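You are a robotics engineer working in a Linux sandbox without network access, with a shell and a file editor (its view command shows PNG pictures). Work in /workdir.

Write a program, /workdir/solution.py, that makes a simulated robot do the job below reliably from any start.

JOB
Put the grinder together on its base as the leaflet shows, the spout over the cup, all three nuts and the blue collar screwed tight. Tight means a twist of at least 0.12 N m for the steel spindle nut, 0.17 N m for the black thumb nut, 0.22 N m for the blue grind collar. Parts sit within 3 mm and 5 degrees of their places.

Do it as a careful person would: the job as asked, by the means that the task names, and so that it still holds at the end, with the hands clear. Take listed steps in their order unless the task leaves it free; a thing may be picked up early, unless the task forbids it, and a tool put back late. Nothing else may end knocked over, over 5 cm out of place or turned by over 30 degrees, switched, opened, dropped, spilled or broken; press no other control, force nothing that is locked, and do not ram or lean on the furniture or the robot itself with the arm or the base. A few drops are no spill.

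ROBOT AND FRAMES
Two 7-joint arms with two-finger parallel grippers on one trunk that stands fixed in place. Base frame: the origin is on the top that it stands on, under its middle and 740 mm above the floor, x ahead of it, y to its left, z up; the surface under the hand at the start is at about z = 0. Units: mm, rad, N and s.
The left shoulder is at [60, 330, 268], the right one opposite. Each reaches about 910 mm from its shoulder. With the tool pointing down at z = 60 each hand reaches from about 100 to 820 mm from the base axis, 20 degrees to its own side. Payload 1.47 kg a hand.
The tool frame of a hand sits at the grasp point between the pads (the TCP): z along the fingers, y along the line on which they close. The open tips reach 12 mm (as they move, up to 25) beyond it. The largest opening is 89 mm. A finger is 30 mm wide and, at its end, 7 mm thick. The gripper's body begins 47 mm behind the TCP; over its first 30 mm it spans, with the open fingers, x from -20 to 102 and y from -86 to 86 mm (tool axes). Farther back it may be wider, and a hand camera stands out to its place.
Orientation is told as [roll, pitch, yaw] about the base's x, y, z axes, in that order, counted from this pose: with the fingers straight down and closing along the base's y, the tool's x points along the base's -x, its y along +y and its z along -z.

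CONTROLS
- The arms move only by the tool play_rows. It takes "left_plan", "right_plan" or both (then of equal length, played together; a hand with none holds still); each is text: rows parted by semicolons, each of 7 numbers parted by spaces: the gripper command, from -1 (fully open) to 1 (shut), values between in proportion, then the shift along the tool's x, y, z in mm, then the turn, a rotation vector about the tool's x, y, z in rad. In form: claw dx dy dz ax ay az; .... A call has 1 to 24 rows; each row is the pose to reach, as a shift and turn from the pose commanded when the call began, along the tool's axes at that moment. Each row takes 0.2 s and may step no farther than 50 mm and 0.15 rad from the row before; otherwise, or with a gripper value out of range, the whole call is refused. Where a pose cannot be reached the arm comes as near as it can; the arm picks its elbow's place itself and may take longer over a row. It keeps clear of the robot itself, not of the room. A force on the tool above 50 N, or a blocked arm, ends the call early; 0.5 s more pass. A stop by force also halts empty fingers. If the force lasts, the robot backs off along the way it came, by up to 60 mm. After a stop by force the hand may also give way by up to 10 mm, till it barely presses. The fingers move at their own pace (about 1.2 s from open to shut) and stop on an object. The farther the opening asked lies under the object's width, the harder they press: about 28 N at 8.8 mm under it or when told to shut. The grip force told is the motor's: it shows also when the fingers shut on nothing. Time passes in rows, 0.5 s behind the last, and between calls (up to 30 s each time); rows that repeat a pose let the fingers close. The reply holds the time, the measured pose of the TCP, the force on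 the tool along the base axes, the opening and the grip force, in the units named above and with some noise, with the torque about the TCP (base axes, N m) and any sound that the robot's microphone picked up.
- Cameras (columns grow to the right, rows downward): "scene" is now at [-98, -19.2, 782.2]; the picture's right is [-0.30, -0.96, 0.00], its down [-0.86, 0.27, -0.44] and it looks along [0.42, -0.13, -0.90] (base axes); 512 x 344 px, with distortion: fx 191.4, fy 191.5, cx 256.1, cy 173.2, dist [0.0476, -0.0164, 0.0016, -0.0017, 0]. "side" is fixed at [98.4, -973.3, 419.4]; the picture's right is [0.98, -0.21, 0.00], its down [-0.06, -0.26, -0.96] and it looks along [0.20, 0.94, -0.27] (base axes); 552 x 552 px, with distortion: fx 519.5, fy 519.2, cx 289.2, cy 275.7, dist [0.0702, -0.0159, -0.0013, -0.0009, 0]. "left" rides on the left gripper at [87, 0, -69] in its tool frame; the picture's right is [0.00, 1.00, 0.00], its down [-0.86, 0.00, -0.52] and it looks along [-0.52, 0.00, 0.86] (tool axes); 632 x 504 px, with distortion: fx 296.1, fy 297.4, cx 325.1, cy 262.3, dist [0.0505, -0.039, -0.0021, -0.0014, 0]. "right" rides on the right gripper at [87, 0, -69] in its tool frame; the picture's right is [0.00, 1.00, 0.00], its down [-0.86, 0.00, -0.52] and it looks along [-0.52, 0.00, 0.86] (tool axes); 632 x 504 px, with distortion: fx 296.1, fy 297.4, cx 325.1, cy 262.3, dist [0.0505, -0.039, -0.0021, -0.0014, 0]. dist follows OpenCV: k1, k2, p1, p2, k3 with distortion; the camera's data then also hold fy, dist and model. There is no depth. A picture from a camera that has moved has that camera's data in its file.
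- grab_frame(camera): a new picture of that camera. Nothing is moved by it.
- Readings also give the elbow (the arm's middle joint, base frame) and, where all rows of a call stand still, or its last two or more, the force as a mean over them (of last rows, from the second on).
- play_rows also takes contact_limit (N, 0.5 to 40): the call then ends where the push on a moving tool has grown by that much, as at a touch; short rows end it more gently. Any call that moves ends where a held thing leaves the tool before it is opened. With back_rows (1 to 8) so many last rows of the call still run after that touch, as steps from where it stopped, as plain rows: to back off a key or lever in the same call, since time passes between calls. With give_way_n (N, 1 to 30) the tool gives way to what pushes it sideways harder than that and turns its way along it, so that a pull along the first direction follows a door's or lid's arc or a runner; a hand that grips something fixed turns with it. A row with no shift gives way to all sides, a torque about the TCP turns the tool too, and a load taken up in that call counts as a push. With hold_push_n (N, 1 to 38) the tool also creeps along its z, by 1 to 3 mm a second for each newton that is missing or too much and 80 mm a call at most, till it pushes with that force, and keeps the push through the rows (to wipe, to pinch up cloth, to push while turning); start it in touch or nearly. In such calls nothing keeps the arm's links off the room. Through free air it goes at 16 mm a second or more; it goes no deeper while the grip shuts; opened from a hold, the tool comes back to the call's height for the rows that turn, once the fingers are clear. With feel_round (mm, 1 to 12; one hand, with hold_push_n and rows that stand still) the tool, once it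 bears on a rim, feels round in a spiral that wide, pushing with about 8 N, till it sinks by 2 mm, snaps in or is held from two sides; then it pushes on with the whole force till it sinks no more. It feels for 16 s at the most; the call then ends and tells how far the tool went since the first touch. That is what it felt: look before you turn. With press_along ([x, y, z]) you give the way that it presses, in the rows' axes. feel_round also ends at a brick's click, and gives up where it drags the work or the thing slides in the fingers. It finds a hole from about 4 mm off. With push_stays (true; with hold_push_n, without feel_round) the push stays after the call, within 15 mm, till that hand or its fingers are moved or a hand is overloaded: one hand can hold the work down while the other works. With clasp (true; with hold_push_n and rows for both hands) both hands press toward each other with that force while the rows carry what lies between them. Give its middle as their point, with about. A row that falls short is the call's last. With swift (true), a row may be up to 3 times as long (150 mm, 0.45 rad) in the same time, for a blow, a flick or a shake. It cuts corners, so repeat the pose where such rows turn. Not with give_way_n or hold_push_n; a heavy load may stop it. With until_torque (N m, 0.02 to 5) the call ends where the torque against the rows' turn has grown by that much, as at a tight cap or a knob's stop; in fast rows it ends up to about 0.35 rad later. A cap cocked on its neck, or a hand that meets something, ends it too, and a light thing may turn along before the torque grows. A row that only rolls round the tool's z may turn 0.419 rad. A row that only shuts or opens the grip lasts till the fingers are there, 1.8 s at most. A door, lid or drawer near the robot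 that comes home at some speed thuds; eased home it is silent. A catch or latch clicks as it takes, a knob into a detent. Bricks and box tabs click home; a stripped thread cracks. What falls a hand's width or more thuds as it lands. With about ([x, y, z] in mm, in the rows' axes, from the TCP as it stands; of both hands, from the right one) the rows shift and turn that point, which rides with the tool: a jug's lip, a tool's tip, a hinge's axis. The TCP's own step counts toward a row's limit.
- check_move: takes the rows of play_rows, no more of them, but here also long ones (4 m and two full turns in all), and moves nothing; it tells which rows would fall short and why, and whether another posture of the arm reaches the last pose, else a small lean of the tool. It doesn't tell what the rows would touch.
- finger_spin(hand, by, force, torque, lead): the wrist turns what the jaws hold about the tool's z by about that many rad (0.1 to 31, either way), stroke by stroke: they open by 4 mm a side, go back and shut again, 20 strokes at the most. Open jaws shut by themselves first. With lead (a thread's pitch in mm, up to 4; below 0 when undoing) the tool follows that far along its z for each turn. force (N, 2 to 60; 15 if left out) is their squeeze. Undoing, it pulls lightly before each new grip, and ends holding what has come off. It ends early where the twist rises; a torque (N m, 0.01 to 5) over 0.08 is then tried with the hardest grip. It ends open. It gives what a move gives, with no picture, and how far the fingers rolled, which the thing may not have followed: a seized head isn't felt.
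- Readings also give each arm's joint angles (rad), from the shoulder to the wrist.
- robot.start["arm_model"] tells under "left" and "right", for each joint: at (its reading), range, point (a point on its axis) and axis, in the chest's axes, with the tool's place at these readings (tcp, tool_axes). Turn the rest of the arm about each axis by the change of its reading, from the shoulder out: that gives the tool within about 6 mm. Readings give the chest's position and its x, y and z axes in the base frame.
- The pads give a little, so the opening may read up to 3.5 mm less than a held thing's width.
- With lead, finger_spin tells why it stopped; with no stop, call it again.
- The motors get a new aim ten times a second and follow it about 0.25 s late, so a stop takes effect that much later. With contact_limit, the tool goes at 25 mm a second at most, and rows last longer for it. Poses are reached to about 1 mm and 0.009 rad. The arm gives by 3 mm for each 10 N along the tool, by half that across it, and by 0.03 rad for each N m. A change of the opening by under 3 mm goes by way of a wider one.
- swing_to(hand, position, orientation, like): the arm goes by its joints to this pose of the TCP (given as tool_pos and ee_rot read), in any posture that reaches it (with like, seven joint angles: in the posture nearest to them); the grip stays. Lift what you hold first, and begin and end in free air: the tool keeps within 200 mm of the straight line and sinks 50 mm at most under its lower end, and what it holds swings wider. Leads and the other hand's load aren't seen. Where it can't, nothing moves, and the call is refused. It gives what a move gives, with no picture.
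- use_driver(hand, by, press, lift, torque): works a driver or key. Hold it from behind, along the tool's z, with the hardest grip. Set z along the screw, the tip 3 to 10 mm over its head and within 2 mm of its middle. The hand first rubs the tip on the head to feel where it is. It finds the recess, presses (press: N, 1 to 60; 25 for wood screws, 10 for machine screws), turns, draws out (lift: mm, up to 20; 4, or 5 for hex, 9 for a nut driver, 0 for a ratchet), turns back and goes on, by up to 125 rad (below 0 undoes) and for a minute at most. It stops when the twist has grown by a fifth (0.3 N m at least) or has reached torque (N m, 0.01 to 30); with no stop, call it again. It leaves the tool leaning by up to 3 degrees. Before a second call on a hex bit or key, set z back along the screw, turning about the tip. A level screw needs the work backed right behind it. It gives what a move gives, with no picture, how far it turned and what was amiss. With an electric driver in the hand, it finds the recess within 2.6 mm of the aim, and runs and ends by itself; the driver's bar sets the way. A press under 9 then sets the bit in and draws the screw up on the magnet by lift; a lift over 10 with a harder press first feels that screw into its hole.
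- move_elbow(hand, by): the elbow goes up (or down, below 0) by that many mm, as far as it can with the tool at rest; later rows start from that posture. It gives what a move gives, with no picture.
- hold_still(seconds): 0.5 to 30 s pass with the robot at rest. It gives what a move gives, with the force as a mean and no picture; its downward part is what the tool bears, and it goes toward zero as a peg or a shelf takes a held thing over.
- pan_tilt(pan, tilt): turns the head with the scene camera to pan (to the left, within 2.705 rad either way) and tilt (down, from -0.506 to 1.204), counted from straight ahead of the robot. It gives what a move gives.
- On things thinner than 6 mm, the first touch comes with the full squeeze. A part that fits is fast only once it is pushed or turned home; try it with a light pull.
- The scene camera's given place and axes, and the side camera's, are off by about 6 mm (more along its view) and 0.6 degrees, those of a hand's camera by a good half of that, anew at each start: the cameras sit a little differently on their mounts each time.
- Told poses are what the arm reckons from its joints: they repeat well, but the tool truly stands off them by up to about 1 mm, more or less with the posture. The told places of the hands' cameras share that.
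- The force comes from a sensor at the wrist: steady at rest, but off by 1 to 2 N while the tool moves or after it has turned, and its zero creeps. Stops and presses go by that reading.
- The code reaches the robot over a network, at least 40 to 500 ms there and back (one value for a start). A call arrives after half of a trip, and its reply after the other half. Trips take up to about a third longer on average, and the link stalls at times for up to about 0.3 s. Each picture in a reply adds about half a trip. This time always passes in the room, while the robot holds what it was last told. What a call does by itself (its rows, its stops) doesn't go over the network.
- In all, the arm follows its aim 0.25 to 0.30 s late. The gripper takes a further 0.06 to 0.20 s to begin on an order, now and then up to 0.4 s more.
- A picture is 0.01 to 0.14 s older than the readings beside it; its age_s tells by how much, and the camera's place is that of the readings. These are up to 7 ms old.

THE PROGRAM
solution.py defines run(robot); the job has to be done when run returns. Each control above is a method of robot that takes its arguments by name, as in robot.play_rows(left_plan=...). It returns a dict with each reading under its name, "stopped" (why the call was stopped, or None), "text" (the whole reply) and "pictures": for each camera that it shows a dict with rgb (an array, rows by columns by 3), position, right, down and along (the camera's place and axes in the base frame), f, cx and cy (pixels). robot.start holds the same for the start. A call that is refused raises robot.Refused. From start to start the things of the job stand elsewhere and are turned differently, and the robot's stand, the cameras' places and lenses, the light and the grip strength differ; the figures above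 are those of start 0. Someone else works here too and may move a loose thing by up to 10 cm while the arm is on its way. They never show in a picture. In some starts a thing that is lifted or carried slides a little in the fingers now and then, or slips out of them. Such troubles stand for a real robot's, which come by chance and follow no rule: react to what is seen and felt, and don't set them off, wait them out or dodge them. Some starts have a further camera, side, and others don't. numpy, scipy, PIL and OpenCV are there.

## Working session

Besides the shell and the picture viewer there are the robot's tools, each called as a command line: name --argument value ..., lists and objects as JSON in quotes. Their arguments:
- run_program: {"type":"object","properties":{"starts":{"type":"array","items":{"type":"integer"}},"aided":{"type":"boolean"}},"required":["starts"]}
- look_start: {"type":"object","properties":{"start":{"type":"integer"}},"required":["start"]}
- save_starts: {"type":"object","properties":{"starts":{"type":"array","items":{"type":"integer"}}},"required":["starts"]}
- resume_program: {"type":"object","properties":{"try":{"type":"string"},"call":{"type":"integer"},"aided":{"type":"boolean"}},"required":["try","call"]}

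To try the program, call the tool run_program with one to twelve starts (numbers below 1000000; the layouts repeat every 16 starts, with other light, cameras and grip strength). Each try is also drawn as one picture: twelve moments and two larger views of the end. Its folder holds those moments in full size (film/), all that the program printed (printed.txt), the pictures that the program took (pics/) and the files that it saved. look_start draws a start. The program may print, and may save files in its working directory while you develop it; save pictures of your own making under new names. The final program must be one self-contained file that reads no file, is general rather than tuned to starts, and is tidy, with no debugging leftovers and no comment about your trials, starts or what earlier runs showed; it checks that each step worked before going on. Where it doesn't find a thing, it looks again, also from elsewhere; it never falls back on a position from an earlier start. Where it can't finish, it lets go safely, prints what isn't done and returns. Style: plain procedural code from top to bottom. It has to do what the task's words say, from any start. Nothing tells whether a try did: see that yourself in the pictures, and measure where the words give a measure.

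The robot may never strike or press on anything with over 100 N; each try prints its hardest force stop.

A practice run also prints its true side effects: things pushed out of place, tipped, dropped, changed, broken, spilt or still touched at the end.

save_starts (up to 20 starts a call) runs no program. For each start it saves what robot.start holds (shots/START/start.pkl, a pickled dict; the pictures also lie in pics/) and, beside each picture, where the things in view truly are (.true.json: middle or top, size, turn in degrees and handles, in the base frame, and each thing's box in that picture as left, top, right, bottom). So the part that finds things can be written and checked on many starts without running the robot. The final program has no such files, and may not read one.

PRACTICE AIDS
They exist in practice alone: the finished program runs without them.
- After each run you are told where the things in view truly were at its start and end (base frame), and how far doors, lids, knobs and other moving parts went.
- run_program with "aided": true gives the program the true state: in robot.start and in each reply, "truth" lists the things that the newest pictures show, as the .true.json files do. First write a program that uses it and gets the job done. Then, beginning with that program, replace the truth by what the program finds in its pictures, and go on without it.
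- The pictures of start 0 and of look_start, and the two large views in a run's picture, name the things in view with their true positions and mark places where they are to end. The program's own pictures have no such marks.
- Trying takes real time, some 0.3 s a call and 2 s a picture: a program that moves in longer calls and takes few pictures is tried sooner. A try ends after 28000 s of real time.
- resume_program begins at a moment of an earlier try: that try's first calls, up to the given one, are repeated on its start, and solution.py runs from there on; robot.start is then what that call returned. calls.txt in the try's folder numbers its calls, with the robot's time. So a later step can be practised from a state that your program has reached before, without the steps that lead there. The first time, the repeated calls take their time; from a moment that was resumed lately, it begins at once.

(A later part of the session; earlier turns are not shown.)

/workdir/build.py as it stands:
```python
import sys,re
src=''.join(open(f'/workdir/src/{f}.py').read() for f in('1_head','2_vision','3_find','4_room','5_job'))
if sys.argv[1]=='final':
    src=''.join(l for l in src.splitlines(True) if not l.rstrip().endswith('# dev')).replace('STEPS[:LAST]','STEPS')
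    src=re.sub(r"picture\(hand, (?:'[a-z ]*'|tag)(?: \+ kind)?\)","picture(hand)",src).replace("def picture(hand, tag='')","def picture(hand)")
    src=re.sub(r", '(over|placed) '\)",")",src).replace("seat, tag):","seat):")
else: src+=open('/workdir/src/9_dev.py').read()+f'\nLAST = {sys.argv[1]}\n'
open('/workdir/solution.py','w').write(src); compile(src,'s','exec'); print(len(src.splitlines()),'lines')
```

```bash
cd /workdir && cat src/5_job.py src/9_dev.py
```

```text
# ---------------------------------------------------------------- looking

def picture(hand, tag=''):
    raw = command('grab_frame', camera=hand)['pictures'][hand]
    keep(tag, hand, raw)  # dev
    return remount(develop(raw), job['mount'][hand])


def look_stance(hand, xy, yaw, z):
    """A stance, at least this high, from which the camera looks steeply down on a place."""
    place = xy - LOOK_BACK * unit(yaw)
    place = SHOULDER[hand] + max(reach_to(hand, place), 205) * unit(bearing(hand, place))
    stance = np.array([*place, z, yaw, 0])
    return at_height(stance, max(z, headroom(hand, stance)))


def find_base_roughly():
    pic = develop(job['robot'].start['pictures']['scene'])
    for pan, tilt in ((0, 1.1), (0.6, 1.0), (-0.6, 1.0), (0, 0.7), (None, None)):
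        score, pose = sight_base(pic, np.array([375, 0]), 600)
        note('scene base', score, pose)  # dev
        if score > 0.45:
            return pose
        if pan is not None:
            command('pan_tilt', pan=pan, tilt=tilt)
            pic = develop(command('grab_frame', camera='scene')['pictures']['scene'])
    raise RuntimeError('the base was not found')


def fit_base(pic, spans=(4, 3, 2, 1.5, 1.5)):
    """Update the base's pose from a picture. Returns whether its outline showed there."""
    pose, quality = fit([pic], box_edges, job['base'], [3, 3, 0, 0, 0, 0.03], spans)
    note('  base', (pose - job['base'])[[0, 1, 5]] * (1, 1, 57.3), round(quality, 2))  # dev
    if quality > 0.5:
        job['base'] = pose
    return quality > 0.5


def find_base(hand):
    """Look for the base from high above the place where it was last seen."""
    for aside in (0, 1.2, -1.2):
        xy = job['base'][:2]
        travel(hand, look_stance(hand, xy, bearing(hand, xy) + aside, HIGH))
        pic = picture(hand, 'findbase')
        score, pose = sight_base(pic, xy, 240)
        note('  sight base', score, pose)  # dev
        if score > 0.3:
            before = job['base']
            job['base'] = upright(pose, 0, before[5] + wrap(2 * (pose[5] - before[5])) / 2)
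            if fit_base(pic, (8, 5, 3, 2, 2)):
                return
            job['base'] = before
    raise RuntimeError('the base is not to be seen')


def calibrate(hand):
    """Find how the camera sits on its mount from two pairs of opposite views of the bare base."""
    pics = []
    for quarter, (back, z) in enumerate(2 * [(LOOK_BACK, 215), (10, 185)]):
        yaw = bearing(hand, job['base']) + (quarter - 1.5) * np.pi / 2
        travel(hand, np.array([*job['base'][:2] - back * unit(yaw), z, yaw, 0]))
        pics.append(picture(hand, 'cal'))
    numbers, quality = fit(pics, bare_base_edges, np.r_[job['base'], np.zeros(6)],
                           [5, 5, 0, 0, 0, 0.05, 3, 3, 3, 0.01, 0.01, 0.01], (14, 10, 7, 5, 3, 2, 1.5, 1.5))
    note('calibrated', hand, numbers * np.r_[1, 1, 1, 1, 1, 57.3, 1, 1, 1, 1e3, 1e3, 1e3], quality)  # dev
    if quality > 0.45:
        job['base'], job['mount'][hand] = numbers[:6], numbers[6:]
    return quality > 0.45


def take_stock(pic, centre, reach):
    """Add what a picture shows about a place to the sightings; older ones in plain view count for less."""
    fixed = np.concatenate([grinder_cylinders(), robot_cylinders()])

    def in_view(kind, pose):
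        radius, z = RINGS[kind][0]
        ray = np.linspace(with_z(pose[:2], z), pic['eye'], 50)
        return (abs(pose[:2] - centre).max() < reach - radius and clearance(np.r_[ray, [pose[:3]]], fixed) > 0
                and in_frame(pic, project(pic, with_z(pose[:2] + radius * AROUND, z)), True).all())

    job['sightings'] = [(merit * (0.8 if in_view(kind, pose) else 1), kind, pose)
                        for merit, kind, pose in job['sightings']]
    fresh = [(merit * (0.7 if behind_base(pose[:3]) > 200 else 1), kind, pose)
             for merit, kind, pose in sight_parts(pic, dict.fromkeys(job['loose']), centre, reach)
             if merit > 0.6 * sure_merit(kind) and in_view(kind, pose) and behind_base(pose[:3]) < 320]
    job['sightings'] += fresh
    return fresh


def sure_merit(kind):
    """A sighting this good is no chance likeness. The clear hopper never shows well."""
    return 0.24 if kind == 'hopper' else 0.4


def forget(xy, within):
    job['sightings'] = [(merit, kind, pose) for merit, kind, pose in job['sightings']
                        if np.linalg.norm(pose[:2] - xy) > within]


def look_round(hand, stance):
    job['opening'][hand] = OPEN
    travel(hand, stance)
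    pic = picture(hand, 'survey')
    take_stock(pic, pic['eye'][:2] + 0.4 * pic['eye'][2] * pic['axes'][:2, 2], 440)


def views(hand, listed):
    """The listed survey views, drawn in or left out where they would come near the leaflet or the wall."""
    stances = []
    for inward, reach, tilt in listed:
        while reach > 250 and behind_base(high_stance(hand, inward, reach + CAMERA_OUT)[:3]) > 270:
            reach -= 20
        if clear_of_wall(hand, inward, reach):
            stances.append(high_stance(hand, inward, reach, tilt))
    return stances


def places_of(kind):
    return [pose for name, pose in loose_parts() if name == kind]


def whereabouts(kind, near):
    """Where a loose part is believed to be. Without a sighting of it, the table is searched."""
    looks = [(hand, stance) for hand in sorted(SHOULDER, key=lambda hand: reach_to(hand, near))
             for stance in sorted(views(hand, SURVEY + MORE_VIEWS), key=lambda view: np.linalg.norm(view[:2] - near))]
    while not places_of(kind):
        if not looks:
            raise RuntimeError(f'the {kind} was not found')
        hand, stance = looks.pop(0)
        take_turn(hand)
        look_round(hand, stance)
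    return min(places_of(kind), key=lambda pose: np.linalg.norm(pose[:2] - near))


# ---------------------------------------------------------------- picking up

def grip_stance(kind, pose, yaw, tilt):
    """The stance that puts the pads on a part. A tilted hand takes it near the fingertips' lower corner."""
    width, height = GRIP[kind]
    stance = np.array([*pose[:2], max(height, 2 + 6 * abs(np.sin(tilt))), yaw, tilt])
    stance[:3] -= tool_axes(stance) @ (-9 * np.sign(tilt), 0, tip_length(width))
    return stance


def close_look(hand, kind, pose, grip):
    """A look from over the part, higher where the arm cannot come in over it, to keep it clear of the fingers."""
    stance = look_stance(hand, pose[:2], bearing(hand, pose) if grip[4] else grip[3], height_of(kind) + 85)
    aside = np.linalg.norm(stance[:2] + CAMERA_OUT * unit(stance[3]) - pose[:2]) + radius_of(kind)
    return at_height(stance, max(stance[2], height_of(kind) + 1.5 * aside - 60))


def choose_grip(hand, kind, pose):
    """The reachable grip with the most room round it. Near its own foot an arm has to tilt the hand."""
    around = obstacles(pose[:2])
    out = bearing(hand, pose)
    liked = pose[5] if kind == 'housing' else out + 0.5 * wrap(job['base'][5] - out)
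    options = []
    for tilt in (0, -0.15, -0.3, -0.45, 0.3, 0.5, 0.7, 0.9):
        for roll in np.arange(-3, 3.01, 0.2):
            grip = grip_stance(kind, pose, out + roll, tilt)
            points = hand_points(grip, GRIP[kind][0] + 16)
            wrist_out = (grip[:2] - 280 * tool_axes(grip)[:2, 2] - SHOULDER[hand]) @ unit(out)
            if wrist_out > 188 and points[:, 2].min() > 0 and not near_wall(points):
                leaflet = (points[:, 2] - leaflet_height(points)).min()
                merit = min(clearance(points, around), 14) + 0.2 * np.clip(leaflet, -50, 30)
                options.append((merit - 2 * abs(wrap(out + roll - liked)) - 12 * abs(tilt) - 8 * (tilt != 0), grip))
    options.sort(key=lambda option: -option[0])
    for _ in range(12):
        if options:
            grip = options[0][1]
            above = at_height(grip, headroom(hand, grip))
            if in_reach(hand, route(hand, close_look(hand, kind, pose, grip)) + [above, grip]):
                note('  grip', kind, hand, 'r', round(reach_to(hand, pose)), 'roll', round(wrap(grip[3] - out), 1), 'tilt', grip[4], 'room', round(clearance(hand_points(grip, GRIP[kind][0] + 16), around)))  # dev
                return grip
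            options = [(merit, other) for merit, other in options
                       if other[4] != grip[4] or abs(other[3] - grip[3]) > 0.5]
    return None


def approach(kind):
    """Bring a hand over a loose part and see it from close by. Returns the hand, the part's pose and a grip."""
    near = job['base'][:2]
    for _ in range(10):
        expected = whereabouts(kind, near)
        near = expected[:2]
        for hand in sorted(SHOULDER, key=lambda hand: reach_to(hand, expected)):
            take_turn(hand)
            job['opening'][hand] = GRIP[kind][0] + 16
            grip = choose_grip(hand, kind, expected)
            if grip is not None:
                break
        else:
            raise RuntimeError(f'the {kind} is out of reach')
        travel(hand, close_look(hand, kind, expected, grip))
        forget(near, 20)
        fresh = take_stock(picture(hand, 'close ' + kind), near, 150)
        note('  close', [(round(m, 2), k, (p[:2] - near).round(1).tolist()) for m, k, p in sorted(fresh, key=lambda s: -s[0]) if np.linalg.norm(p[:2] - near) < 30 or k == kind][:4])  # dev
        seen = [pose for merit, name, pose in fresh if name == kind and merit > 0.7 * sure_merit(kind)
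                and any(pose is place for place in places_of(kind))]
        if not seen:
            look_round(hand, look_stance(hand, near - 40 * unit(bearing(hand, near)), bearing(hand, near), HIGH))
            continue
        pose = min(seen, key=lambda place: np.linalg.norm(place[:2] - near))
        grip = grip_stance(kind, pose, *grip[3:])
        room = clearance(hand_points(grip, GRIP[kind][0] + 16), obstacles(pose[:2]))
        if np.linalg.norm(pose[:2] - near) < 8 and (room > 3 or job['crowded'] == kind):
            return hand, pose, grip
        near, job['crowded'] = pose[:2], kind
    raise RuntimeError(f'the {kind} could not be made out')


def load_pose():
    """Where the part in the fingers is, by the arm's readings."""
    load = job['load']
    position, axes = tool_now(load['hand'])
    foot = position + axes @ load['foot']
    return upright(foot, foot[2], stance_now(load['hand'])[3] + load['turned'])


def load_stance(xy, z, yaw, tilt=0.0):
    """The stance that puts the foot of the part in the fingers at this place."""
    stance = np.array([*xy, z, yaw, tilt])
    stance[:3] -= tool_axes(stance) @ job['load']['foot']
    return stance


def load_shift(pic, spans):
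    """How far a picture shows the held part from where it should be (tool's x, y and turn), and how clearly."""
    kind, expected = job['load']['kind'], load_pose()
    pose, quality = fit_part([pic], kind, expected, [2, 2, 0, 0, 0, 0.05 * (kind == 'housing')], spans)
    along = (pose - expected)[:3] @ tool_now(job['load']['hand'])[1]
    return np.array([along[0], along[1], pose[5] - expected[5]]), quality


def holding(hand, kind):
    return abs(reading(hand, 'finger_gap') - GRIP[kind][0]) < 5


def grasp(hand, kind, pose, grip):
    """Come down on a part and shut the fingers. Returns whether it is in them."""
    width, height = GRIP[kind]
    travel(hand, at_height(grip, grip[2] + height_of(kind) - height + 10))
    for _ in range(2):
        if stance_now(hand)[2] > grip[2] + 2:
            lower(hand, grip)
    position, axes = tool_now(hand)
    foot = (pose[:3] - position) @ axes
    job['load'] = dict(hand=hand, kind=kind, foot=foot, turned=pose[5] - stance_now(hand)[3])
    shift, quality = load_shift(picture(hand, 'low ' + kind), (6, 4, 2, 2))
    note('  low', foot, 'dz', round(position[2] - grip[2], 1), 'shift', shift * (1, 1, 57.3), round(quality, 2))  # dev
    if position[2] < grip[2] + 2 and quality > 0.6 * sure_merit(kind) and np.hypot(*shift[:2]) < 4:
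        foot[1] = 0
        set_fingers(hand, 0)
        if holding(hand, kind):
            shift, quality = load_shift(picture(hand, 'shut ' + kind), (6, 4, 2, 2))
            note('  shut', reading(hand, 'finger_gap'), 'shift', shift * (1, 1, 57.3), round(quality, 2))  # dev
            job['load']['turned'] += shift[2]
            job['load']['shift'] = shift * (1, 1, 0)
            forget(pose[:2], radius_of(kind) + 10)
            job['loose'].remove(kind)
            return True
        set_fingers(hand, width + 16)
    job['load'] = None
    return False


def let_go(hand, kind):
    set_fingers(hand, GRIP[kind][0] + (5 if kind == 'guard' else 12))
    job['load'] = None


def set_down():
    """Stand the part in the fingers on a free piece of the table where it is easily taken again."""
    hand, kind = job['load']['hand'], job['load']['kind']
    now, around = stance_now(hand), obstacles(np.array([np.inf, np.inf]))
    rim = with_z((80 if kind == 'housing' else radius_of(kind) + 15) * AROUND[::3], 0)
    options = []
    for spot in to_world(job['base'], with_z(grid((-50, 0), 400, 25), 0)).reshape(-1, 3):
        reaches = [reach_to(arm, spot) for arm in SHOULDER]
        if -230 < behind_base(spot) < 130 and 240 < min(reaches) and reach_to(hand, spot) < 520 and spot[0] > 100:
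            roll = wrap(now[3] - bearing(hand, now)) if job['load']['tilt'] else 0
            stance = load_stance(spot[:2], 0, bearing(hand, spot) + roll, job['load']['tilt'])
            points = np.concatenate([hand_points(stance, GRIP[kind][0] + 12), spot + rim, [spot]])
            room = min(clearance(points, around), (points[:, 2] - leaflet_height(points)).min())
            options.append((min(room, 18) - 0.03 * np.linalg.norm(spot[:2] - now[:2]), stance))
    options.sort(key=lambda option: -option[0])
    stance = next((stance for _, stance in options[:12] if in_reach(hand, route(hand, stance))), options[0][1])
    travel(hand, at_height(stance, stance[2] + 20))
    for _ in range(2):
        if stance_now(hand)[2] > stance[2] + 2:
            lower(hand, at_height(stance, stance[2] - 1))
    note('  set down', load_pose(), reading(hand, 'finger_gap'))  # dev
    give_up_load()


def give_up_load():
    """Open the fingers and count the part as loose again, about where it was held."""
    hand, kind, pose = job['load']['hand'], job['load']['kind'], load_pose()
    let_go(hand, kind)
    job['loose'].append(kind)
    job['sightings'].append((1.0, kind, upright(pose, 0, pose[5])))


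def pick_up(kind):
    for _ in range(6):
        hand, pose, grip = approach(kind)
        if grasp(hand, kind, pose, grip):
            job['load']['tilt'] = grip[4]
            if not grip[4]:
                return hand
            set_down()
    raise RuntimeError(f'the {kind} could not be picked up')


# ---------------------------------------------------------------- fitting on

def seat_xy(seat):
    return to_world(job['base'], (*seat, 0))[:2]


def work_yaw(kind):
    """The camera points to the back of the base, but away from the box where the cup goes in."""
    return job['base'][5] + np.pi * (kind == 'cup')


def look_at_base(hand, kind, seat, tag):
    """A picture from above a seat in which the base has been measured, or None if the load was lost on the way."""
    for _ in range(3):
        travel(hand, look_stance(hand, seat_xy(seat), work_yaw(kind), 215))
        if job['load'] and not holding(hand, kind):
            return None
        pic = picture(hand, tag + kind)
        if fit_base(pic):
            return pic
        find_base(hand)
    raise RuntimeError('the base cannot be measured')


def fitted_offset(pic, kind, seat, z):
    """How far a picture shows a fitted part from its seat, and how clearly."""
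    expected = upright(seat_xy(seat), z, job['base'][5])
    pose, quality = fit_part([pic], kind, expected, [1.5, 1.5, 0, 0, 0, 0.03 * (kind == 'housing')], (4, 3, 2, 1.5))
    return pose[:2] - expected[:2], quality


def insert(hand, xy, yaw, entry, rest):
    """Lower the held part onto its seat, feeling for the way in if it catches. Returns whether it rests there."""
    above, below = load_stance(xy, entry + 3, yaw), load_stance(xy, rest - 1.5, yaw)
    travel(hand, above)
    for _ in range(3):
        if np.linalg.norm(load_pose()[:2] - xy) > 0.3:
            follow(hand, [above])
    note('  above', load_pose()[:2] - xy, wrap(stance_now(hand)[3] - yaw) * 57.3)  # dev
    for attempt in range(4):
        if not holding(hand, job['load']['kind']):
            return False
        if attempt == 2:
            stay(hand, hold_push_n=8, feel_round=4)
            below[:2] = stance_now(hand)[:2]
        else:
            lower(hand, below, 4 + attempt)
        note('  insert', attempt, load_pose()[:3] - (*xy, rest), reading(hand, 'force'))  # dev
        if load_pose()[2] < rest + 2:
            return holding(hand, job['load']['kind'])
    return False


def twist_borne(hand, kind, limit):
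    """Turn a nut slowly on, up to this twist, and measure the twist that it bears."""
    play(hand, [(0, 0, 0, 0, 0, -0.35 * row) for row in (1, 2)])
    set_fingers(hand, 0)
    stopped = play(hand, [(0, 0, 0, 0, 0, 0.03 * row) for row in range(1, 24)], until_torque=limit)
    command('hold_still', seconds=0.5)
    loaded = reading(hand, 'torque')[2]
    yaw = stance_now(hand)[3]  # dev
    set_fingers(hand, GRIP[kind][0] + 10)
    note('  twist', loaded, reading(hand, 'torque')[2], 'rows', stopped and stopped[:18], 'foot', load_pose()[2])  # dev
    return reading(hand, 'torque')[2] - loaded if stopped else 0.0


def screw_home(hand, kind):
    pitch, home, wanted = THREAD[kind]
    angle_left = 2 * np.pi * ((load_pose()[2] - home) / pitch + 2)
    for _ in range(8):
        reply = command('finger_spin', hand=hand, by=float(np.clip(angle_left, 1, 31)), force=20,
                        torque=1.4 * wanted, lead=pitch)
        angle_left -= abs(reply.get('fingers rolled', 0))
        job['opening'][hand] = GRIP[kind][0] + 10
        note('  spin', reply.get('fingers rolled'), reply.get('strokes'), 'foot', load_pose()[:3], 'left', angle_left)  # dev
        if reply['stopped'] or angle_left < 1:
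            twist = twist_borne(hand, kind, 1.35 * wanted)
            if twist > 1.15 * wanted:
                print(f'the {kind} bears a twist of {twist:.2f} N m')
                return
            if angle_left < -4:
                break
    raise RuntimeError(f'the {kind} does not come tight')


def bring_to_seat(kind, seat, entry, rest, host):
    """Fetch a part and lower it onto its seat. Returns the hand that still holds it there."""
    for _ in range(6):
        hand = job['load']['hand'] if job['load'] else pick_up(kind)
        pic = look_at_base(hand, kind, (0, 0), 'over ')
        if pic is None:
            note('  LOST on the way', load_pose())  # dev
            give_up_load()
            continue
        shift, quality = load_shift(pic, (8, 5, 3, 2, 2))
        slid = shift - job['load']['shift']
        note('  held', reading(hand, 'finger_gap'), 'slid', slid * (1, 1, 57.3), round(quality, 2))  # dev
        if np.hypot(*slid[:2]) > 1.5 or quality < 0.6 * sure_merit(kind):
            note('  SLID')  # dev
            set_down()
            continue
        xy = seat_xy(seat)
        if host:
            offset, quality = fitted_offset(pic, *next(part for part in job['fitted'] if part[0] == host))
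            note('  host', offset, round(quality, 2))  # dev
            xy = xy + 0.8 * offset * (quality > 0.6 * sure_merit(host))
        yaw = job['base'][5] - job['load']['turned'] - slid[2] if kind == 'housing' else work_yaw(kind)
        if insert(hand, xy, yaw, entry, rest):
            return hand
    raise RuntimeError(f'the {kind} does not go onto its seat')


def fit_on(kind, seat, entry, rest, host):
    note('STEP', kind)  # dev
    hand = bring_to_seat(kind, seat, entry, rest, host)
    try:
        if kind in THREAD:
            screw_home(hand, kind)
            rest = THREAD[kind][1]
    finally:
        let_go(hand, kind)
        job['fitted'].append((kind, seat, rest))
    offset, quality = fitted_offset(look_at_base(hand, kind, seat, 'placed '), kind, seat, rest)
    note('  placed', offset, round(quality, 2))  # dev
    if np.linalg.norm(offset) > 3 or quality < 0.5 * sure_merit(kind):
        note('  NOT SEEN ON SEAT')  # dev
        return  # dev
        raise RuntimeError(f'the {kind} is not seen on its seat')


# ---------------------------------------------------------------- the job

def get_ready():
    """Find the base, calibrate both hand cameras on it and survey the table."""
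    job['base'] = find_base_roughly()
    if not swing('left', parking('left')):
        park('left')
    swing('right', high_stance('right', bearing('right', job['base']), 320))
    for hand in ('right', 'left'):
        take_turn(hand)
        for _ in range(3):
            find_base(hand)
            if calibrate(hand):
                break
        else:
            raise RuntimeError(f'the {hand} camera cannot be calibrated')
        for stance in views(hand, SURVEY):
            look_round(hand, stance)
    note('stock', [(kind, pose[:2].round().tolist(), round(next(m for m, k, p in job['sightings'] if p is pose), 2)) for kind, pose in loose_parts()])  # dev


def withdraw():
    if job['load']:
        set_down()
    for hand in sorted(SHOULDER, key=lambda hand: np.linalg.norm(stance_now(hand)[:2] - job['base'][:2])):
        park(hand)


def run(robot):
    job.update(robot=robot, readings=robot.start, base=None, load=None, crowded=None, fitted=[], sightings=[],
               loose=[step[0] for step in STEPS], opening=dict.fromkeys(SHOULDER, OPEN),
               mount={hand: np.zeros(6) for hand in SHOULDER})
    done = 0
    try:
        get_ready()
        for step in STEPS[:LAST]:
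            fit_on(*step)
            done += 1
        print('the grinder is put together')
    except (RuntimeError, robot.Refused) as trouble:
        print(f'stopped: {trouble}; not done:', ', '.join(step[0] for step in STEPS[done:]))
    try:
        if job['base'] is not None:
            withdraw()
    except (RuntimeError, robot.Refused) as trouble:
        print('the hands could not be withdrawn:', trouble)


import pickle, time
np.set_printoptions(precision=2, suppress=True, linewidth=250, legacy='1.25')
T0 = time.time()


def note(*words):
    print(f"[{job['readings']['clock']:.0f}]", *words, flush=True)


def keep(tag, hand, raw):
    job['shots'] = job.get('shots', 0) + 1
    state = {k: v for k, v in job.items() if k not in ('robot', 'readings', 'sightings')}
    state['readings'] = {k: v for k, v in job['readings'].items() if k not in ('pictures', 'arm_model')}
    pickle.dump((tag, hand, dict(raw), state), open(f"s{job['shots']:03d}_{tag.replace(' ', '_')}.pkl", 'wb'))
```

```bash
cd /workdir && python3 build.py 6
```

```text
1229 lines
```

run_program --starts '[0,1,2,5]'

```text
start 0: the program ran to its end; ended at 269 s after 140 calls; force stops 0; side effects: none; picture: runs/013_start0/film.png
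truly, at the start (base frame, mm): copper grounds cup middle [239.0, 116.0, 29.0], turned 176.0 degrees; brass bush middle [524.0, -392.0, 4.0], turned -79.0 degrees; white sweeper wheel middle [323.0, -269.0, 5.0], turned -26.0 degrees; cone burr middle [190.0, -183.0, 9.0], turned 165.0 degrees; green feed worm middle [316.0, -359.0, 6.0], turned -177.0 degrees; burr housing middle [413.0, 71.0, 28.0], turned 13.0 degrees; grey ring burr middle [302.0, 196.0, 19.0], turned 14.0 degrees; red throat seal middle [141.0, -52.0, 8.0], turned 122.0 degrees; clear bean hopper middle [226.0, -349.0, 34.0], turned 78.0 degrees; yellow finger guard middle [163.0, 180.0, 13.0], turned -107.0 degrees; black hopper lid middle [32.0, -178.0, 13.0], turned 30.0 degrees; steel spindle nut middle [383.0, -266.0, 7.0], turned 75.0 degrees; black thumb nut middle [271.0, 277.0, 8.0], turned -4.0 degrees; black thumb nut middle [126.0, -168.0, 8.0], turned 91.0 degrees; blue grind collar middle [471.0, -83.0, 16.0], turned 82.0 degrees; grinder base middle [315.0, -100.0, 72.0], turned -90.0 degrees
truly, at the end (base frame, mm): copper grounds cup middle [250.0, 24.0, 29.0], turned -138.0 degrees; brass bush middle [524.0, -392.0, 4.0], turned -79.0 degrees; white sweeper wheel middle [323.0, -269.0, 5.0], turned -26.0 degrees; cone burr middle [190.0, -183.0, 9.0], turned 165.0 degrees; green feed worm middle [316.0, -359.0, 6.0], turned -177.0 degrees; burr housing middle [413.0, 71.0, 28.0], turned 13.0 degrees; grey ring burr middle [302.0, 196.0, 19.0], turned 14.0 degrees; red throat seal middle [141.0, -52.0, 8.0], turned 122.0 degrees; clear bean hopper middle [226.0, -349.0, 34.0], turned 78.0 degrees; yellow finger guard middle [163.0, 180.0, 13.0], turned -107.0 degrees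; black hopper lid middle [32.0, -178.0, 13.0], turned 30.0 degrees; steel spindle nut middle [383.0, -266.0, 7.0], turned 75.0 degrees; black thumb nut middle [271.0, 277.0, 8.0], turned -4.0 degrees; black thumb nut middle [126.0, -168.0, 8.0], turned 91.0 degrees; blue grind collar middle [471.0, -83.0, 16.0], turned 82.0 degrees
.85
[173]   held 52.0 slid [2.26 0.97 0.  ] 0.63
[173]   SLID
[180]   stop play_rows stopped in row 5 (left hand): the force on the tool changed by as much as was asked; the commanded pose now lies on the row's line, as far along as th
[180]   set down [249.21  24.64   0.6    0.     0.    -1.  ] 52.0
[185]   straighten [ 0.49 -0.04  0.53  2.65  0.04  0.53 -0.03] [ 1.16 -0.27 -0.14  2.55 -0.05  0.85  0.04]
[185]   grip cup left r 359 roll 1.0 tilt 0.0 room 29
[188]   close [(0.84, 'cup', [-0.5, -0.1]), (0.23, 'hopper', [3.4, -1.6])]
[192]   low [ 0.18 -0.1  60.3 ] dz -0.0 shift [-0.16  0.05  0.  ] 0.78
[194]   shut 51.1 shift [-0.21 -0.22  0.  ] 0.72
[202]   base [ 0.01 -0.23 -0.07] 0.8
[202]   held 51.1 slid [1.71 0.92 0.  ] 0.49
[202]   SLID
[209]   stop play_rows stopped in row 5 (left hand): the force on the tool changed by as much as was asked; the commanded pose now lies on the row's line, as far along as th
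[210]   stop play_rows stopped in row 3 (left hand): the force on the tool changed by as much as was asked; the commanded pose now lies on the row's line, as far along as th
[210]   set down [249.57  24.38   4.8    0.     0.    -0.99] 51.1
[211]   grip cup left r 360 roll 1.0 tilt 0.0 room 29
[214]   close [(0.8, 'cup', [-0.6, 0.4]), (0.34, 'hopper', [3.6, -0.4])]
[219]   low [ 0.09 -0.04 59.5 ] dz -0.8 shift [-0.39 -0.    0.  ] 0.82
[221]   shut 52.0 shift [-0.33 -0.7   0.  ] 0.71
[229]   base [-0.32 -0.15 -0.08] 0.83
[229]   held 52.0 slid [1.71 1.18 0.  ] 0.77
[229]   SLID
[236]   stop play_rows stopped in row 5 (left hand): the force on the tool changed by as much as was asked; the commanded pose now lies on the row's line, as far along as th
[236]   set down [248.41  25.42   0.3    0.     0.    -1.  ] 52.0
[238]   grip cup left r 358 roll 1.0 tilt 0.0 room 29
[241]   close [(0.84, 'cup', [-0.5, 0.1]), (0.24, 'hopper', [3.4, -1.4])]
[245]   low [ 0.49  0.04 60.1 ] dz -0.2 shift [ 0.04 -0.06  0.  ] 0.79
[247]   shut 51.1 shift [ 0.24 -0.83  0.  ] 0.66
[255]   base [0.23 0.24 0.03] 0.83
[255]   held 51.1 slid [1.27 1.39 0.  ] 0.76
[255]   SLID
[263]   stop play_rows stopped in row 5 (left hand): the force on the tool changed by as much as was asked; the commanded pose now lies on the row's line, as far along as th
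[263]   set down [249.41  25.02   0.4    0.     0.    -1.  ] 51.1
stopped: the cup does not go onto its seat; not done: cup, bush, sweeper, cone, worm, spindle nut, housing, thumb nut, thumb nut, ring, collar, seal, hopper, guard, lid

start 1: the program ran to its end; ended at 286 s after 142 calls; force stops 0; side effects: none; picture: runs/013_start1/film.png
truly, at the start (base frame, mm): copper grounds cup middle [285.0, 77.0, 29.0], turned 59.0 degrees; brass bush middle [373.0, -267.0, 4.0], turned 113.0 degrees; white sweeper wheel middle [192.0, -248.0, 5.0], turned 43.0 degrees; cone burr middle [477.0, -137.0, 9.0], turned 49.0 degrees; green feed worm middle [197.0, -354.0, 6.0], turned -36.0 degrees; burr housing middle [445.0, 132.0, 28.0], turned -72.0 degrees; grey ring burr middle [284.0, -259.0, 19.0], turned -4.0 degrees; red throat seal middle [142.0, -27.0, 8.0], turned -51.0 degrees; clear bean hopper middle [450.0, -307.0, 34.0], turned -88.0 degrees; yellow finger guard middle [321.0, 185.0, 13.0], turned 95.0 degrees; black hopper lid middle [334.0, -465.0, 13.0], turned -43.0 degrees; steel spindle nut middle [110.0, -223.0, 7.0], turned -130.0 degrees; black thumb nut middle [395.0, 345.0, 8.0], turned 116.0 degrees; black thumb nut middle [315.0, 275.0, 8.0], turned -144.0 degrees; blue grind collar middle [150.0, -132.0, 16.0], turned -18.0 degrees; grinder base middle [315.0, -100.0, 72.0], turned -90.0 degrees
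truly, at the end (base frame, mm): copper grounds cup middle [350.0, 76.0, 29.0], turned -75.0 degrees; brass bush middle [373.0, -267.0, 4.0], turned 113.0 degrees; white sweeper wheel middle [192.0, -248.0, 5.0], turned 43.0 degrees; cone burr middle [477.0, -137.0, 9.0], turned 49.0 degrees; green feed worm middle [197.0, -354.0, 6.0], turned -36.0 degrees; burr housing middle [445.0, 132.0, 28.0], turned -72.0 degrees; grey ring burr middle [284.0, -259.0, 19.0], turned -4.0 degrees; red throat seal middle [142.0, -27.0, 8.0], turned -51.0 degrees; clear bean hopper middle [450.0, -307.0, 34.0], turned -88.0 degrees; yellow finger guard middle [321.0, 185.0, 13.0], turned 95.0 degrees; black hopper lid middle [334.0, -465.0, 13.0], turned -43.0 degrees; steel spindle nut middle [110.0, -223.0, 7.0], turned -130.0 degrees; black thumb nut middle [395.0, 345.0, 8.0], turned 116.0 degrees; black thumb nut middle [315.0, 275.0, 8.0], turned -144.0 degrees; blue grind collar middle [150.0, -132.0, 16.0], turned -18.0 degrees
top play_rows stopped in row 5 (left hand): the force on the tool changed by as much as was asked; the commanded pose now lies on the row's line, as far along as th
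[165]   set down [349.76  76.09   0.     0.     0.    -0.39] 51.5
[167]   grip cup left r 385 roll 0.4 tilt 0.0 room 19
[170]   close [(0.84, 'cup', [-0.2, 0.2])]
[175]   low [-0.72  0.32 60.3 ] dz -0.0 shift [-0.45  0.1   0.  ] 0.78
[177]   shut 51.5 shift [-0.37 -0.38  0.  ] 0.74
[185]   base [-0.12  0.1   0.13] 0.82
[185]   held 51.5 slid [2.98 1.76 0.  ] 0.68
[185]   SLID
[194]   stop play_rows stopped in row 5 (left hand): the force on the tool changed by as much as was asked; the commanded pose now lies on the row's line, as far along as th
[194]   set down [349.67  75.04   0.6    0.     0.    -0.4 ] 51.2
[196]   grip cup left r 386 roll 0.4 tilt 0.0 room 19
[198]   close [(0.82, 'cup', [-0.6, 0.5]), (0.37, 'hopper', [-0.4, -2.0])]
[203]   low [ 0.35 -0.29 59.9 ] dz -0.4 shift [-0.48 -0.02  0.  ] 0.78
[206]   shut 51.2 shift [-0.61 -0.56  0.  ] 0.71
[214]   base [ 0.52 -0.34 -0.11] 0.79
[214]   held 51.2 slid [2.17 1.64 0.  ] 0.73
[214]   SLID
[223]   stop play_rows stopped in row 5 (left hand): the force on the tool changed by as much as was asked; the commanded pose now lies on the row's line, as far along as th
[223]   set down [349.76  75.44  -0.     0.     0.    -0.4 ] 51.2
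[225]   grip cup left r 386 roll 0.4 tilt 0.0 room 19
[227]   close [(0.84, 'cup', [-0.7, 0.3]), (0.28, 'hopper', [2.4, -2.6])]
[232]   low [-0.51  0.31 61.3 ] dz 1.0 shift [-0.29 -0.16  0.  ] 0.78
[235]   shut 51.2 shift [-0.01 -0.29  0.  ] 0.72
[242]   base [-0.26  0.29  0.14] 0.83
[242]   held 51.2 slid [2.29 1.5  0.  ] 0.78
[242]   SLID
[252]   set down [349.52  75.62   0.4    0.     0.    -0.4 ] 51.2
[253]   grip cup left r 385 roll 0.4 tilt 0.0 room 19
[256]   close [(0.85, 'cup', [0.2, -0.2])]
[261]   low [-0.19  0.45 60.  ] dz -0.3 shift [-0.14 -0.21  0.  ] 0.79
[263]   shut 51.2 shift [-0.51 -0.42  0.  ] 0.66
[271]   base [-0.35 -0.11 -0.21] 0.88
[271]   held 51.2 slid [2.67 1.81 0.  ] 0.73
[271]   SLID
[280]   stop play_rows stopped in row 5 (left hand): the force on the tool changed by as much as was asked; the commanded pose now lies on the row's line, as far along as th
[280]   set down [349.25  76.89   0.3    0.     0.    -0.4 ] 51.2
stopped: the cup does not go onto its seat; not done: cup, bush, sweeper, cone, worm, spindle nut, housing, thumb nut, thumb nut, ring, collar, seal, hopper, guard, lid

start 2: the program ran to its end; ended at 229 s after 135 calls; force stops 0; side effects: none; picture: runs/013_start2/film.png
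truly, at the start (base frame, mm): copper grounds cup middle [470.0, 535.0, 29.0], turned 163.0 degrees; brass bush middle [114.0, 140.0, 4.0], turned 144.0 degrees; white sweeper wheel middle [21.0, 135.0, 5.0], turned 99.0 degrees; cone burr middle [332.0, -84.0, 9.0], turned 59.0 degrees; green feed worm middle [375.0, 29.0, 6.0], turned 157.0 degrees; burr housing middle [729.0, 158.0, 28.0], turned -41.0 degrees; grey ring burr middle [359.0, 455.0, 19.0], turned 80.0 degrees; red throat seal middle [289.0, 345.0, 8.0], turned 114.0 degrees; clear bean hopper middle [175.0, -95.0, 34.0], turned -163.0 degrees; yellow finger guard middle [567.0, 502.0, 13.0], turned -87.0 degrees; black hopper lid middle [143.0, 204.0, 13.0], turned 128.0 degrees; steel spindle nut middle [289.0, -21.0, 7.0], turned -3.0 degrees; black thumb nut middle [546.0, 375.0, 8.0], turned 130.0 degrees; black thumb nut middle [473.0, 386.0, 8.0], turned -122.0 degrees; blue grind collar middle [499.0, 92.0, 16.0], turned -58.0 degrees; leaflet middle [546.0, -95.0, 133.0], turned -131.0 degrees
truly, at the end (base frame, mm): copper grounds cup middle [549.0, 195.0, 29.0], turned -145.0 degrees; brass bush middle [114.0, 140.0, 4.0], turned 144.0 degrees; white sweeper wheel middle [21.0, 135.0, 5.0], turned 99.0 degrees; cone burr middle [332.0, -84.0, 9.0], turned 59.0 degrees; green feed worm middle [375.0, 29.0, 6.0], turned 157.0 degrees; burr housing middle [729.0, 158.0, 28.0], turned -41.0 degrees; grey ring burr middle [359.0, 455.0, 19.0], turned 80.0 degrees; red throat seal middle [289.0, 345.0, 8.0], turned 114.0 degrees; clear bean hopper middle [175.0, -95.0, 34.0], turned -163.0 degrees; yellow finger guard middle [567.0, 502.0, 13.0], turned -87.0 degrees; black hopper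 lid middle [143.0, 204.0, 13.0], turned 128.0 degrees; steel spindle nut middle [289.0, -21.0, 7.0], turned -3.0 degrees; black thumb nut middle [546.0, 375.0, 8.0], turned 130.0 degrees; black thumb nut middle [473.0, 386.0, 8.0], turned -122.0 degrees; blue grind collar middle [499.0, 92.0, 16.0], turned -58.0 degrees; leaflet middle [546.0, -95.0, 133.0], turned -131.0 degrees
eft hand): the force on the tool changed by as much as was asked; the commanded pose now lies on the row's line, as far along as th
[128]   set down [548.88 194.75   0.5    0.     0.     0.2 ] 51.9
[130]   grip cup left r 507 roll -0.2 tilt 0.0 room 31
[131]   close [(0.85, 'cup', [-0.7, 1.0]), (0.16, 'hopper', [3.6, -0.9])]
[136]   low [ 0.28  0.13 60.8 ] dz 0.5 shift [-0.2  -0.17  0.  ] 0.79
[137]   shut 51.1 shift [-0.01 -1.25  0.  ] 0.74
[144]   base [-0.51 -0.12  0.18] 0.88
[144]   held 51.1 slid [0.03 1.85 0.  ] 0.75
[144]   SLID
[152]   set down [549.03 194.73   0.     0.     0.     0.19] 51.1
[153]   grip cup left r 507 roll -0.2 tilt 0.0 room 32
[155]   close [(0.78, 'cup', [0.9, 0.6])]
[159]   low [-0.73  0.25 60.9 ] dz 0.6 shift [-0.88 -0.43  0.  ] 0.78
[160]   shut 51.9 shift [-0.79 -0.84  0.  ] 0.75
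[167]   base [ 0.73  0.01 -0.14] 0.84
[167]   held 51.9 slid [-0.48  1.85  0.  ] 0.64
[167]   SLID
[175]   stop play_rows stopped in row 5 (left hand): the force on the tool changed by as much as was asked; the commanded pose now lies on the row's line, as far along as th
[175]   set down [548.9  194.31   0.5    0.     0.     0.2 ] 51.5
[176]   grip cup left r 507 roll -0.2 tilt 0.0 room 31
[178]   close [(0.81, 'cup', [0.2, 0.9]), (0.15, 'hopper', [3.0, -2.9])]
[182]   low [ 0.25  0.5  60.1 ] dz -0.2 shift [-0.62 -0.35  0.  ] 0.77
[185]   shut 51.5 shift [-0.3 -1.2  0. ] 0.7
[191]   base [-0.42 -0.1   0.14] 0.83
[191]   held 51.5 slid [-0.09  2.19  0.  ] 0.7
[191]   SLID
[199]   stop play_rows stopped in row 5 (left hand): the force on the tool changed by as much as was asked; the commanded pose now lies on the row's line, as far along as th
[199]   set down [548.6  194.48   0.3    0.     0.     0.2 ] 51.5
[201]   grip cup left r 507 roll -0.2 tilt 0.0 room 31
[203]   close [(0.78, 'cup', [0.1, 0.7]), (0.24, 'hopper', [3.4, -2.5])]
[207]   low [ 0.58  0.58 61.2 ] dz 0.9 shift [-0.38 -0.31  0.  ] 0.78
[208]   shut 51.5 shift [-0.08 -0.96  0.  ] 0.66
[215]   base [-0.07  0.17 -0.11] 0.83
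[215]   held 51.5 slid [-0.82  2.05  0.  ] 0.73
[215]   SLID
[223]   stop play_rows stopped in row 5 (left hand): the force on the tool changed by as much as was asked; the commanded pose now lies on the row's line, as far along as th
[223]   set down [548.32 195.03   0.     0.     0.     0.2 ] 51.5
stopped: the cup does not go onto its seat; not done: cup, bush, sweeper, cone, worm, spindle nut, housing, thumb nut, thumb nut, ring, collar, seal, hopper, guard, lid

start 5: the program ran to its end; ended at 250 s after 143 calls; force stops 0; side effects: none; picture: runs/013_start5/film.png
truly, at the start (base frame, mm): copper grounds cup middle [464.0, 36.0, 29.0], turned 105.0 degrees; brass bush middle [341.0, -429.0, 4.0], turned -45.0 degrees; white sweeper wheel middle [177.0, -308.0, 5.0], turned 169.0 degrees; cone burr middle [300.0, -373.0, 9.0], turned -68.0 degrees; green feed worm middle [120.0, -135.0, 6.0], turned 172.0 degrees; burr housing middle [504.0, 217.0, 28.0], turned 142.0 degrees; grey ring burr middle [146.0, -45.0, 19.0], turned 155.0 degrees; red throat seal middle [246.0, 57.0, 8.0], turned -180.0 degrees; clear bean hopper middle [481.0, -74.0, 34.0], turned -60.0 degrees; yellow finger guard middle [115.0, 179.0, 13.0], turned -43.0 degrees; black hopper lid middle [397.0, -531.0, 13.0], turned 57.0 degrees; steel spindle nut middle [465.0, -267.0, 7.0], turned 108.0 degrees; black thumb nut middle [230.0, 336.0, 8.0], turned -145.0 degrees; black thumb nut middle [259.0, 277.0, 8.0], turned 6.0 degrees; blue grind collar middle [392.0, -291.0, 16.0], turned -95.0 degrees; grinder base middle [315.0, -100.0, 72.0], turned -90.0 degrees
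truly, at the end (base frame, mm): copper grounds cup middle [474.0, 24.0, 29.0], turned -33.0 degrees; brass bush middle [341.0, -429.0, 4.0], turned -45.0 degrees; white sweeper wheel middle [177.0, -308.0, 5.0], turned 169.0 degrees; cone burr middle [300.0, -373.0, 9.0], turned -68.0 degrees; green feed worm middle [120.0, -135.0, 6.0], turned 172.0 degrees; burr housing middle [504.0, 217.0, 28.0], turned 142.0 degrees; grey ring burr middle [146.0, -45.0, 19.0], turned 155.0 degrees; red throat seal middle [246.0, 57.0, 8.0], turned -180.0 degrees; clear bean hopper middle [481.0, -74.0, 34.0], turned -60.0 degrees; yellow finger guard middle [115.0, 179.0, 13.0], turned -43.0 degrees; black hopper lid middle [397.0, -531.0, 13.0], turned 57.0 degrees; steel spindle nut middle [465.0, -267.0, 7.0], turned 108.0 degrees; black thumb nut middle [230.0, 336.0, 8.0], turned -145.0 degrees; black thumb nut middle [259.0, 277.0, 8.0], turned 6.0 degrees; blue grind collar middle [392.0, -291.0, 16.0], turned -95.0 degrees
n the tool changed by as much as was asked; the commanded pose now lies on the row's line, as far along as th
[144]   set down [472.38  23.09   0.1    0.     0.    -0.4 ] 51.5
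[146]   grip cup left r 514 roll 0.4 tilt 0.0 room 19
[148]   close [(0.7, 'cup', [-0.3, -1.1]), (0.35, 'hopper', [0.8, -1.6])]
[152]   low [ 0.38 -0.33 60.3 ] dz -0.0 shift [-0.03 -0.13  0.  ] 0.8
[154]   shut 51.9 shift [0.36 1.18 0.  ] 0.71
[161]   base [0.03 0.05 0.04] 0.88
[161]   held 51.9 slid [ 0.3  -1.96  0.  ] 0.56
[161]   SLID
[169]   stop play_rows stopped in row 5 (left hand): the force on the tool changed by as much as was asked; the commanded pose now lies on the row's line, as far along as th
[169]   set down [472.61  22.72   0.4    0.     0.    -0.39] 51.9
[170]   grip cup left r 514 roll 0.4 tilt 0.0 room 19
[172]   close [(0.77, 'cup', [-0.6, -1.1]), (0.36, 'hopper', [0.1, -1.3])]
[176]   low [ 0.03  0.31 60.1 ] dz -0.2 shift [0.04 0.   0.  ] 0.79
[178]   shut 51.5 shift [0.32 1.14 0.  ] 0.74
[185]   base [-0.17 -0.18 -0.08] 0.86
[185]   held 51.5 slid [ 0.88 -2.04  0.  ] 0.64
[185]   SLID
[193]   set down [472.92  22.78   0.3    0.     0.    -0.4 ] 51.5
[194]   grip cup left r 515 roll 0.4 tilt 0.0 room 19
[196]   close [(0.76, 'cup', [-0.5, -1.1]), (0.36, 'hopper', [1.3, -2.6])]
[200]   low [ 0.48  0.26 59.7 ] dz -0.6 shift [0.11 0.11 0.  ] 0.81
[202]   shut 51.9 shift [-0.31  1.35  0.  ] 0.68
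[209]   base [0.19 0.12 0.04] 0.77
[209]   held 51.9 slid [ 1.15 -2.47  0.  ] 0.65
[209]   SLID
[218]   stop play_rows stopped in row 5 (left hand): the force on the tool changed by as much as was asked; the commanded pose now lies on the row's line, as far along as th
[218]   set down [474.48  23.14   0.4    0.     0.    -0.4 ] 51.5
[219]   grip cup left r 516 roll 0.4 tilt 0.0 room 19
[221]   close [(0.75, 'cup', [-0.9, -0.7]), (0.33, 'hopper', [1.0, -1.5])]
[226]   low [-0.18 -0.5  60.  ] dz -0.3 shift [-0.08  0.08  0.  ] 0.81
[228]   shut 51.9 shift [0.06 1.08 0.  ] 0.73
[234]   base [-0.2  -0.17 -0.04] 0.85
[234]   held 51.9 slid [ 1.31 -2.19  0.  ] 0.66
[234]   SLID
[242]   stop play_rows stopped in row 5 (left hand): the force on the tool changed by as much as was asked; the commanded pose now lies on the row's line, as far along as th
[242]   set down [472.81  23.11   0.3    0.     0.    -0.4 ] 51.9
stopped: the cup does not go onto its seat; not done: cup, bush, sweeper, cone, worm, spindle nut, housing, thumb nut, thumb nut, ring, collar, seal, hopper, guard, lid
```

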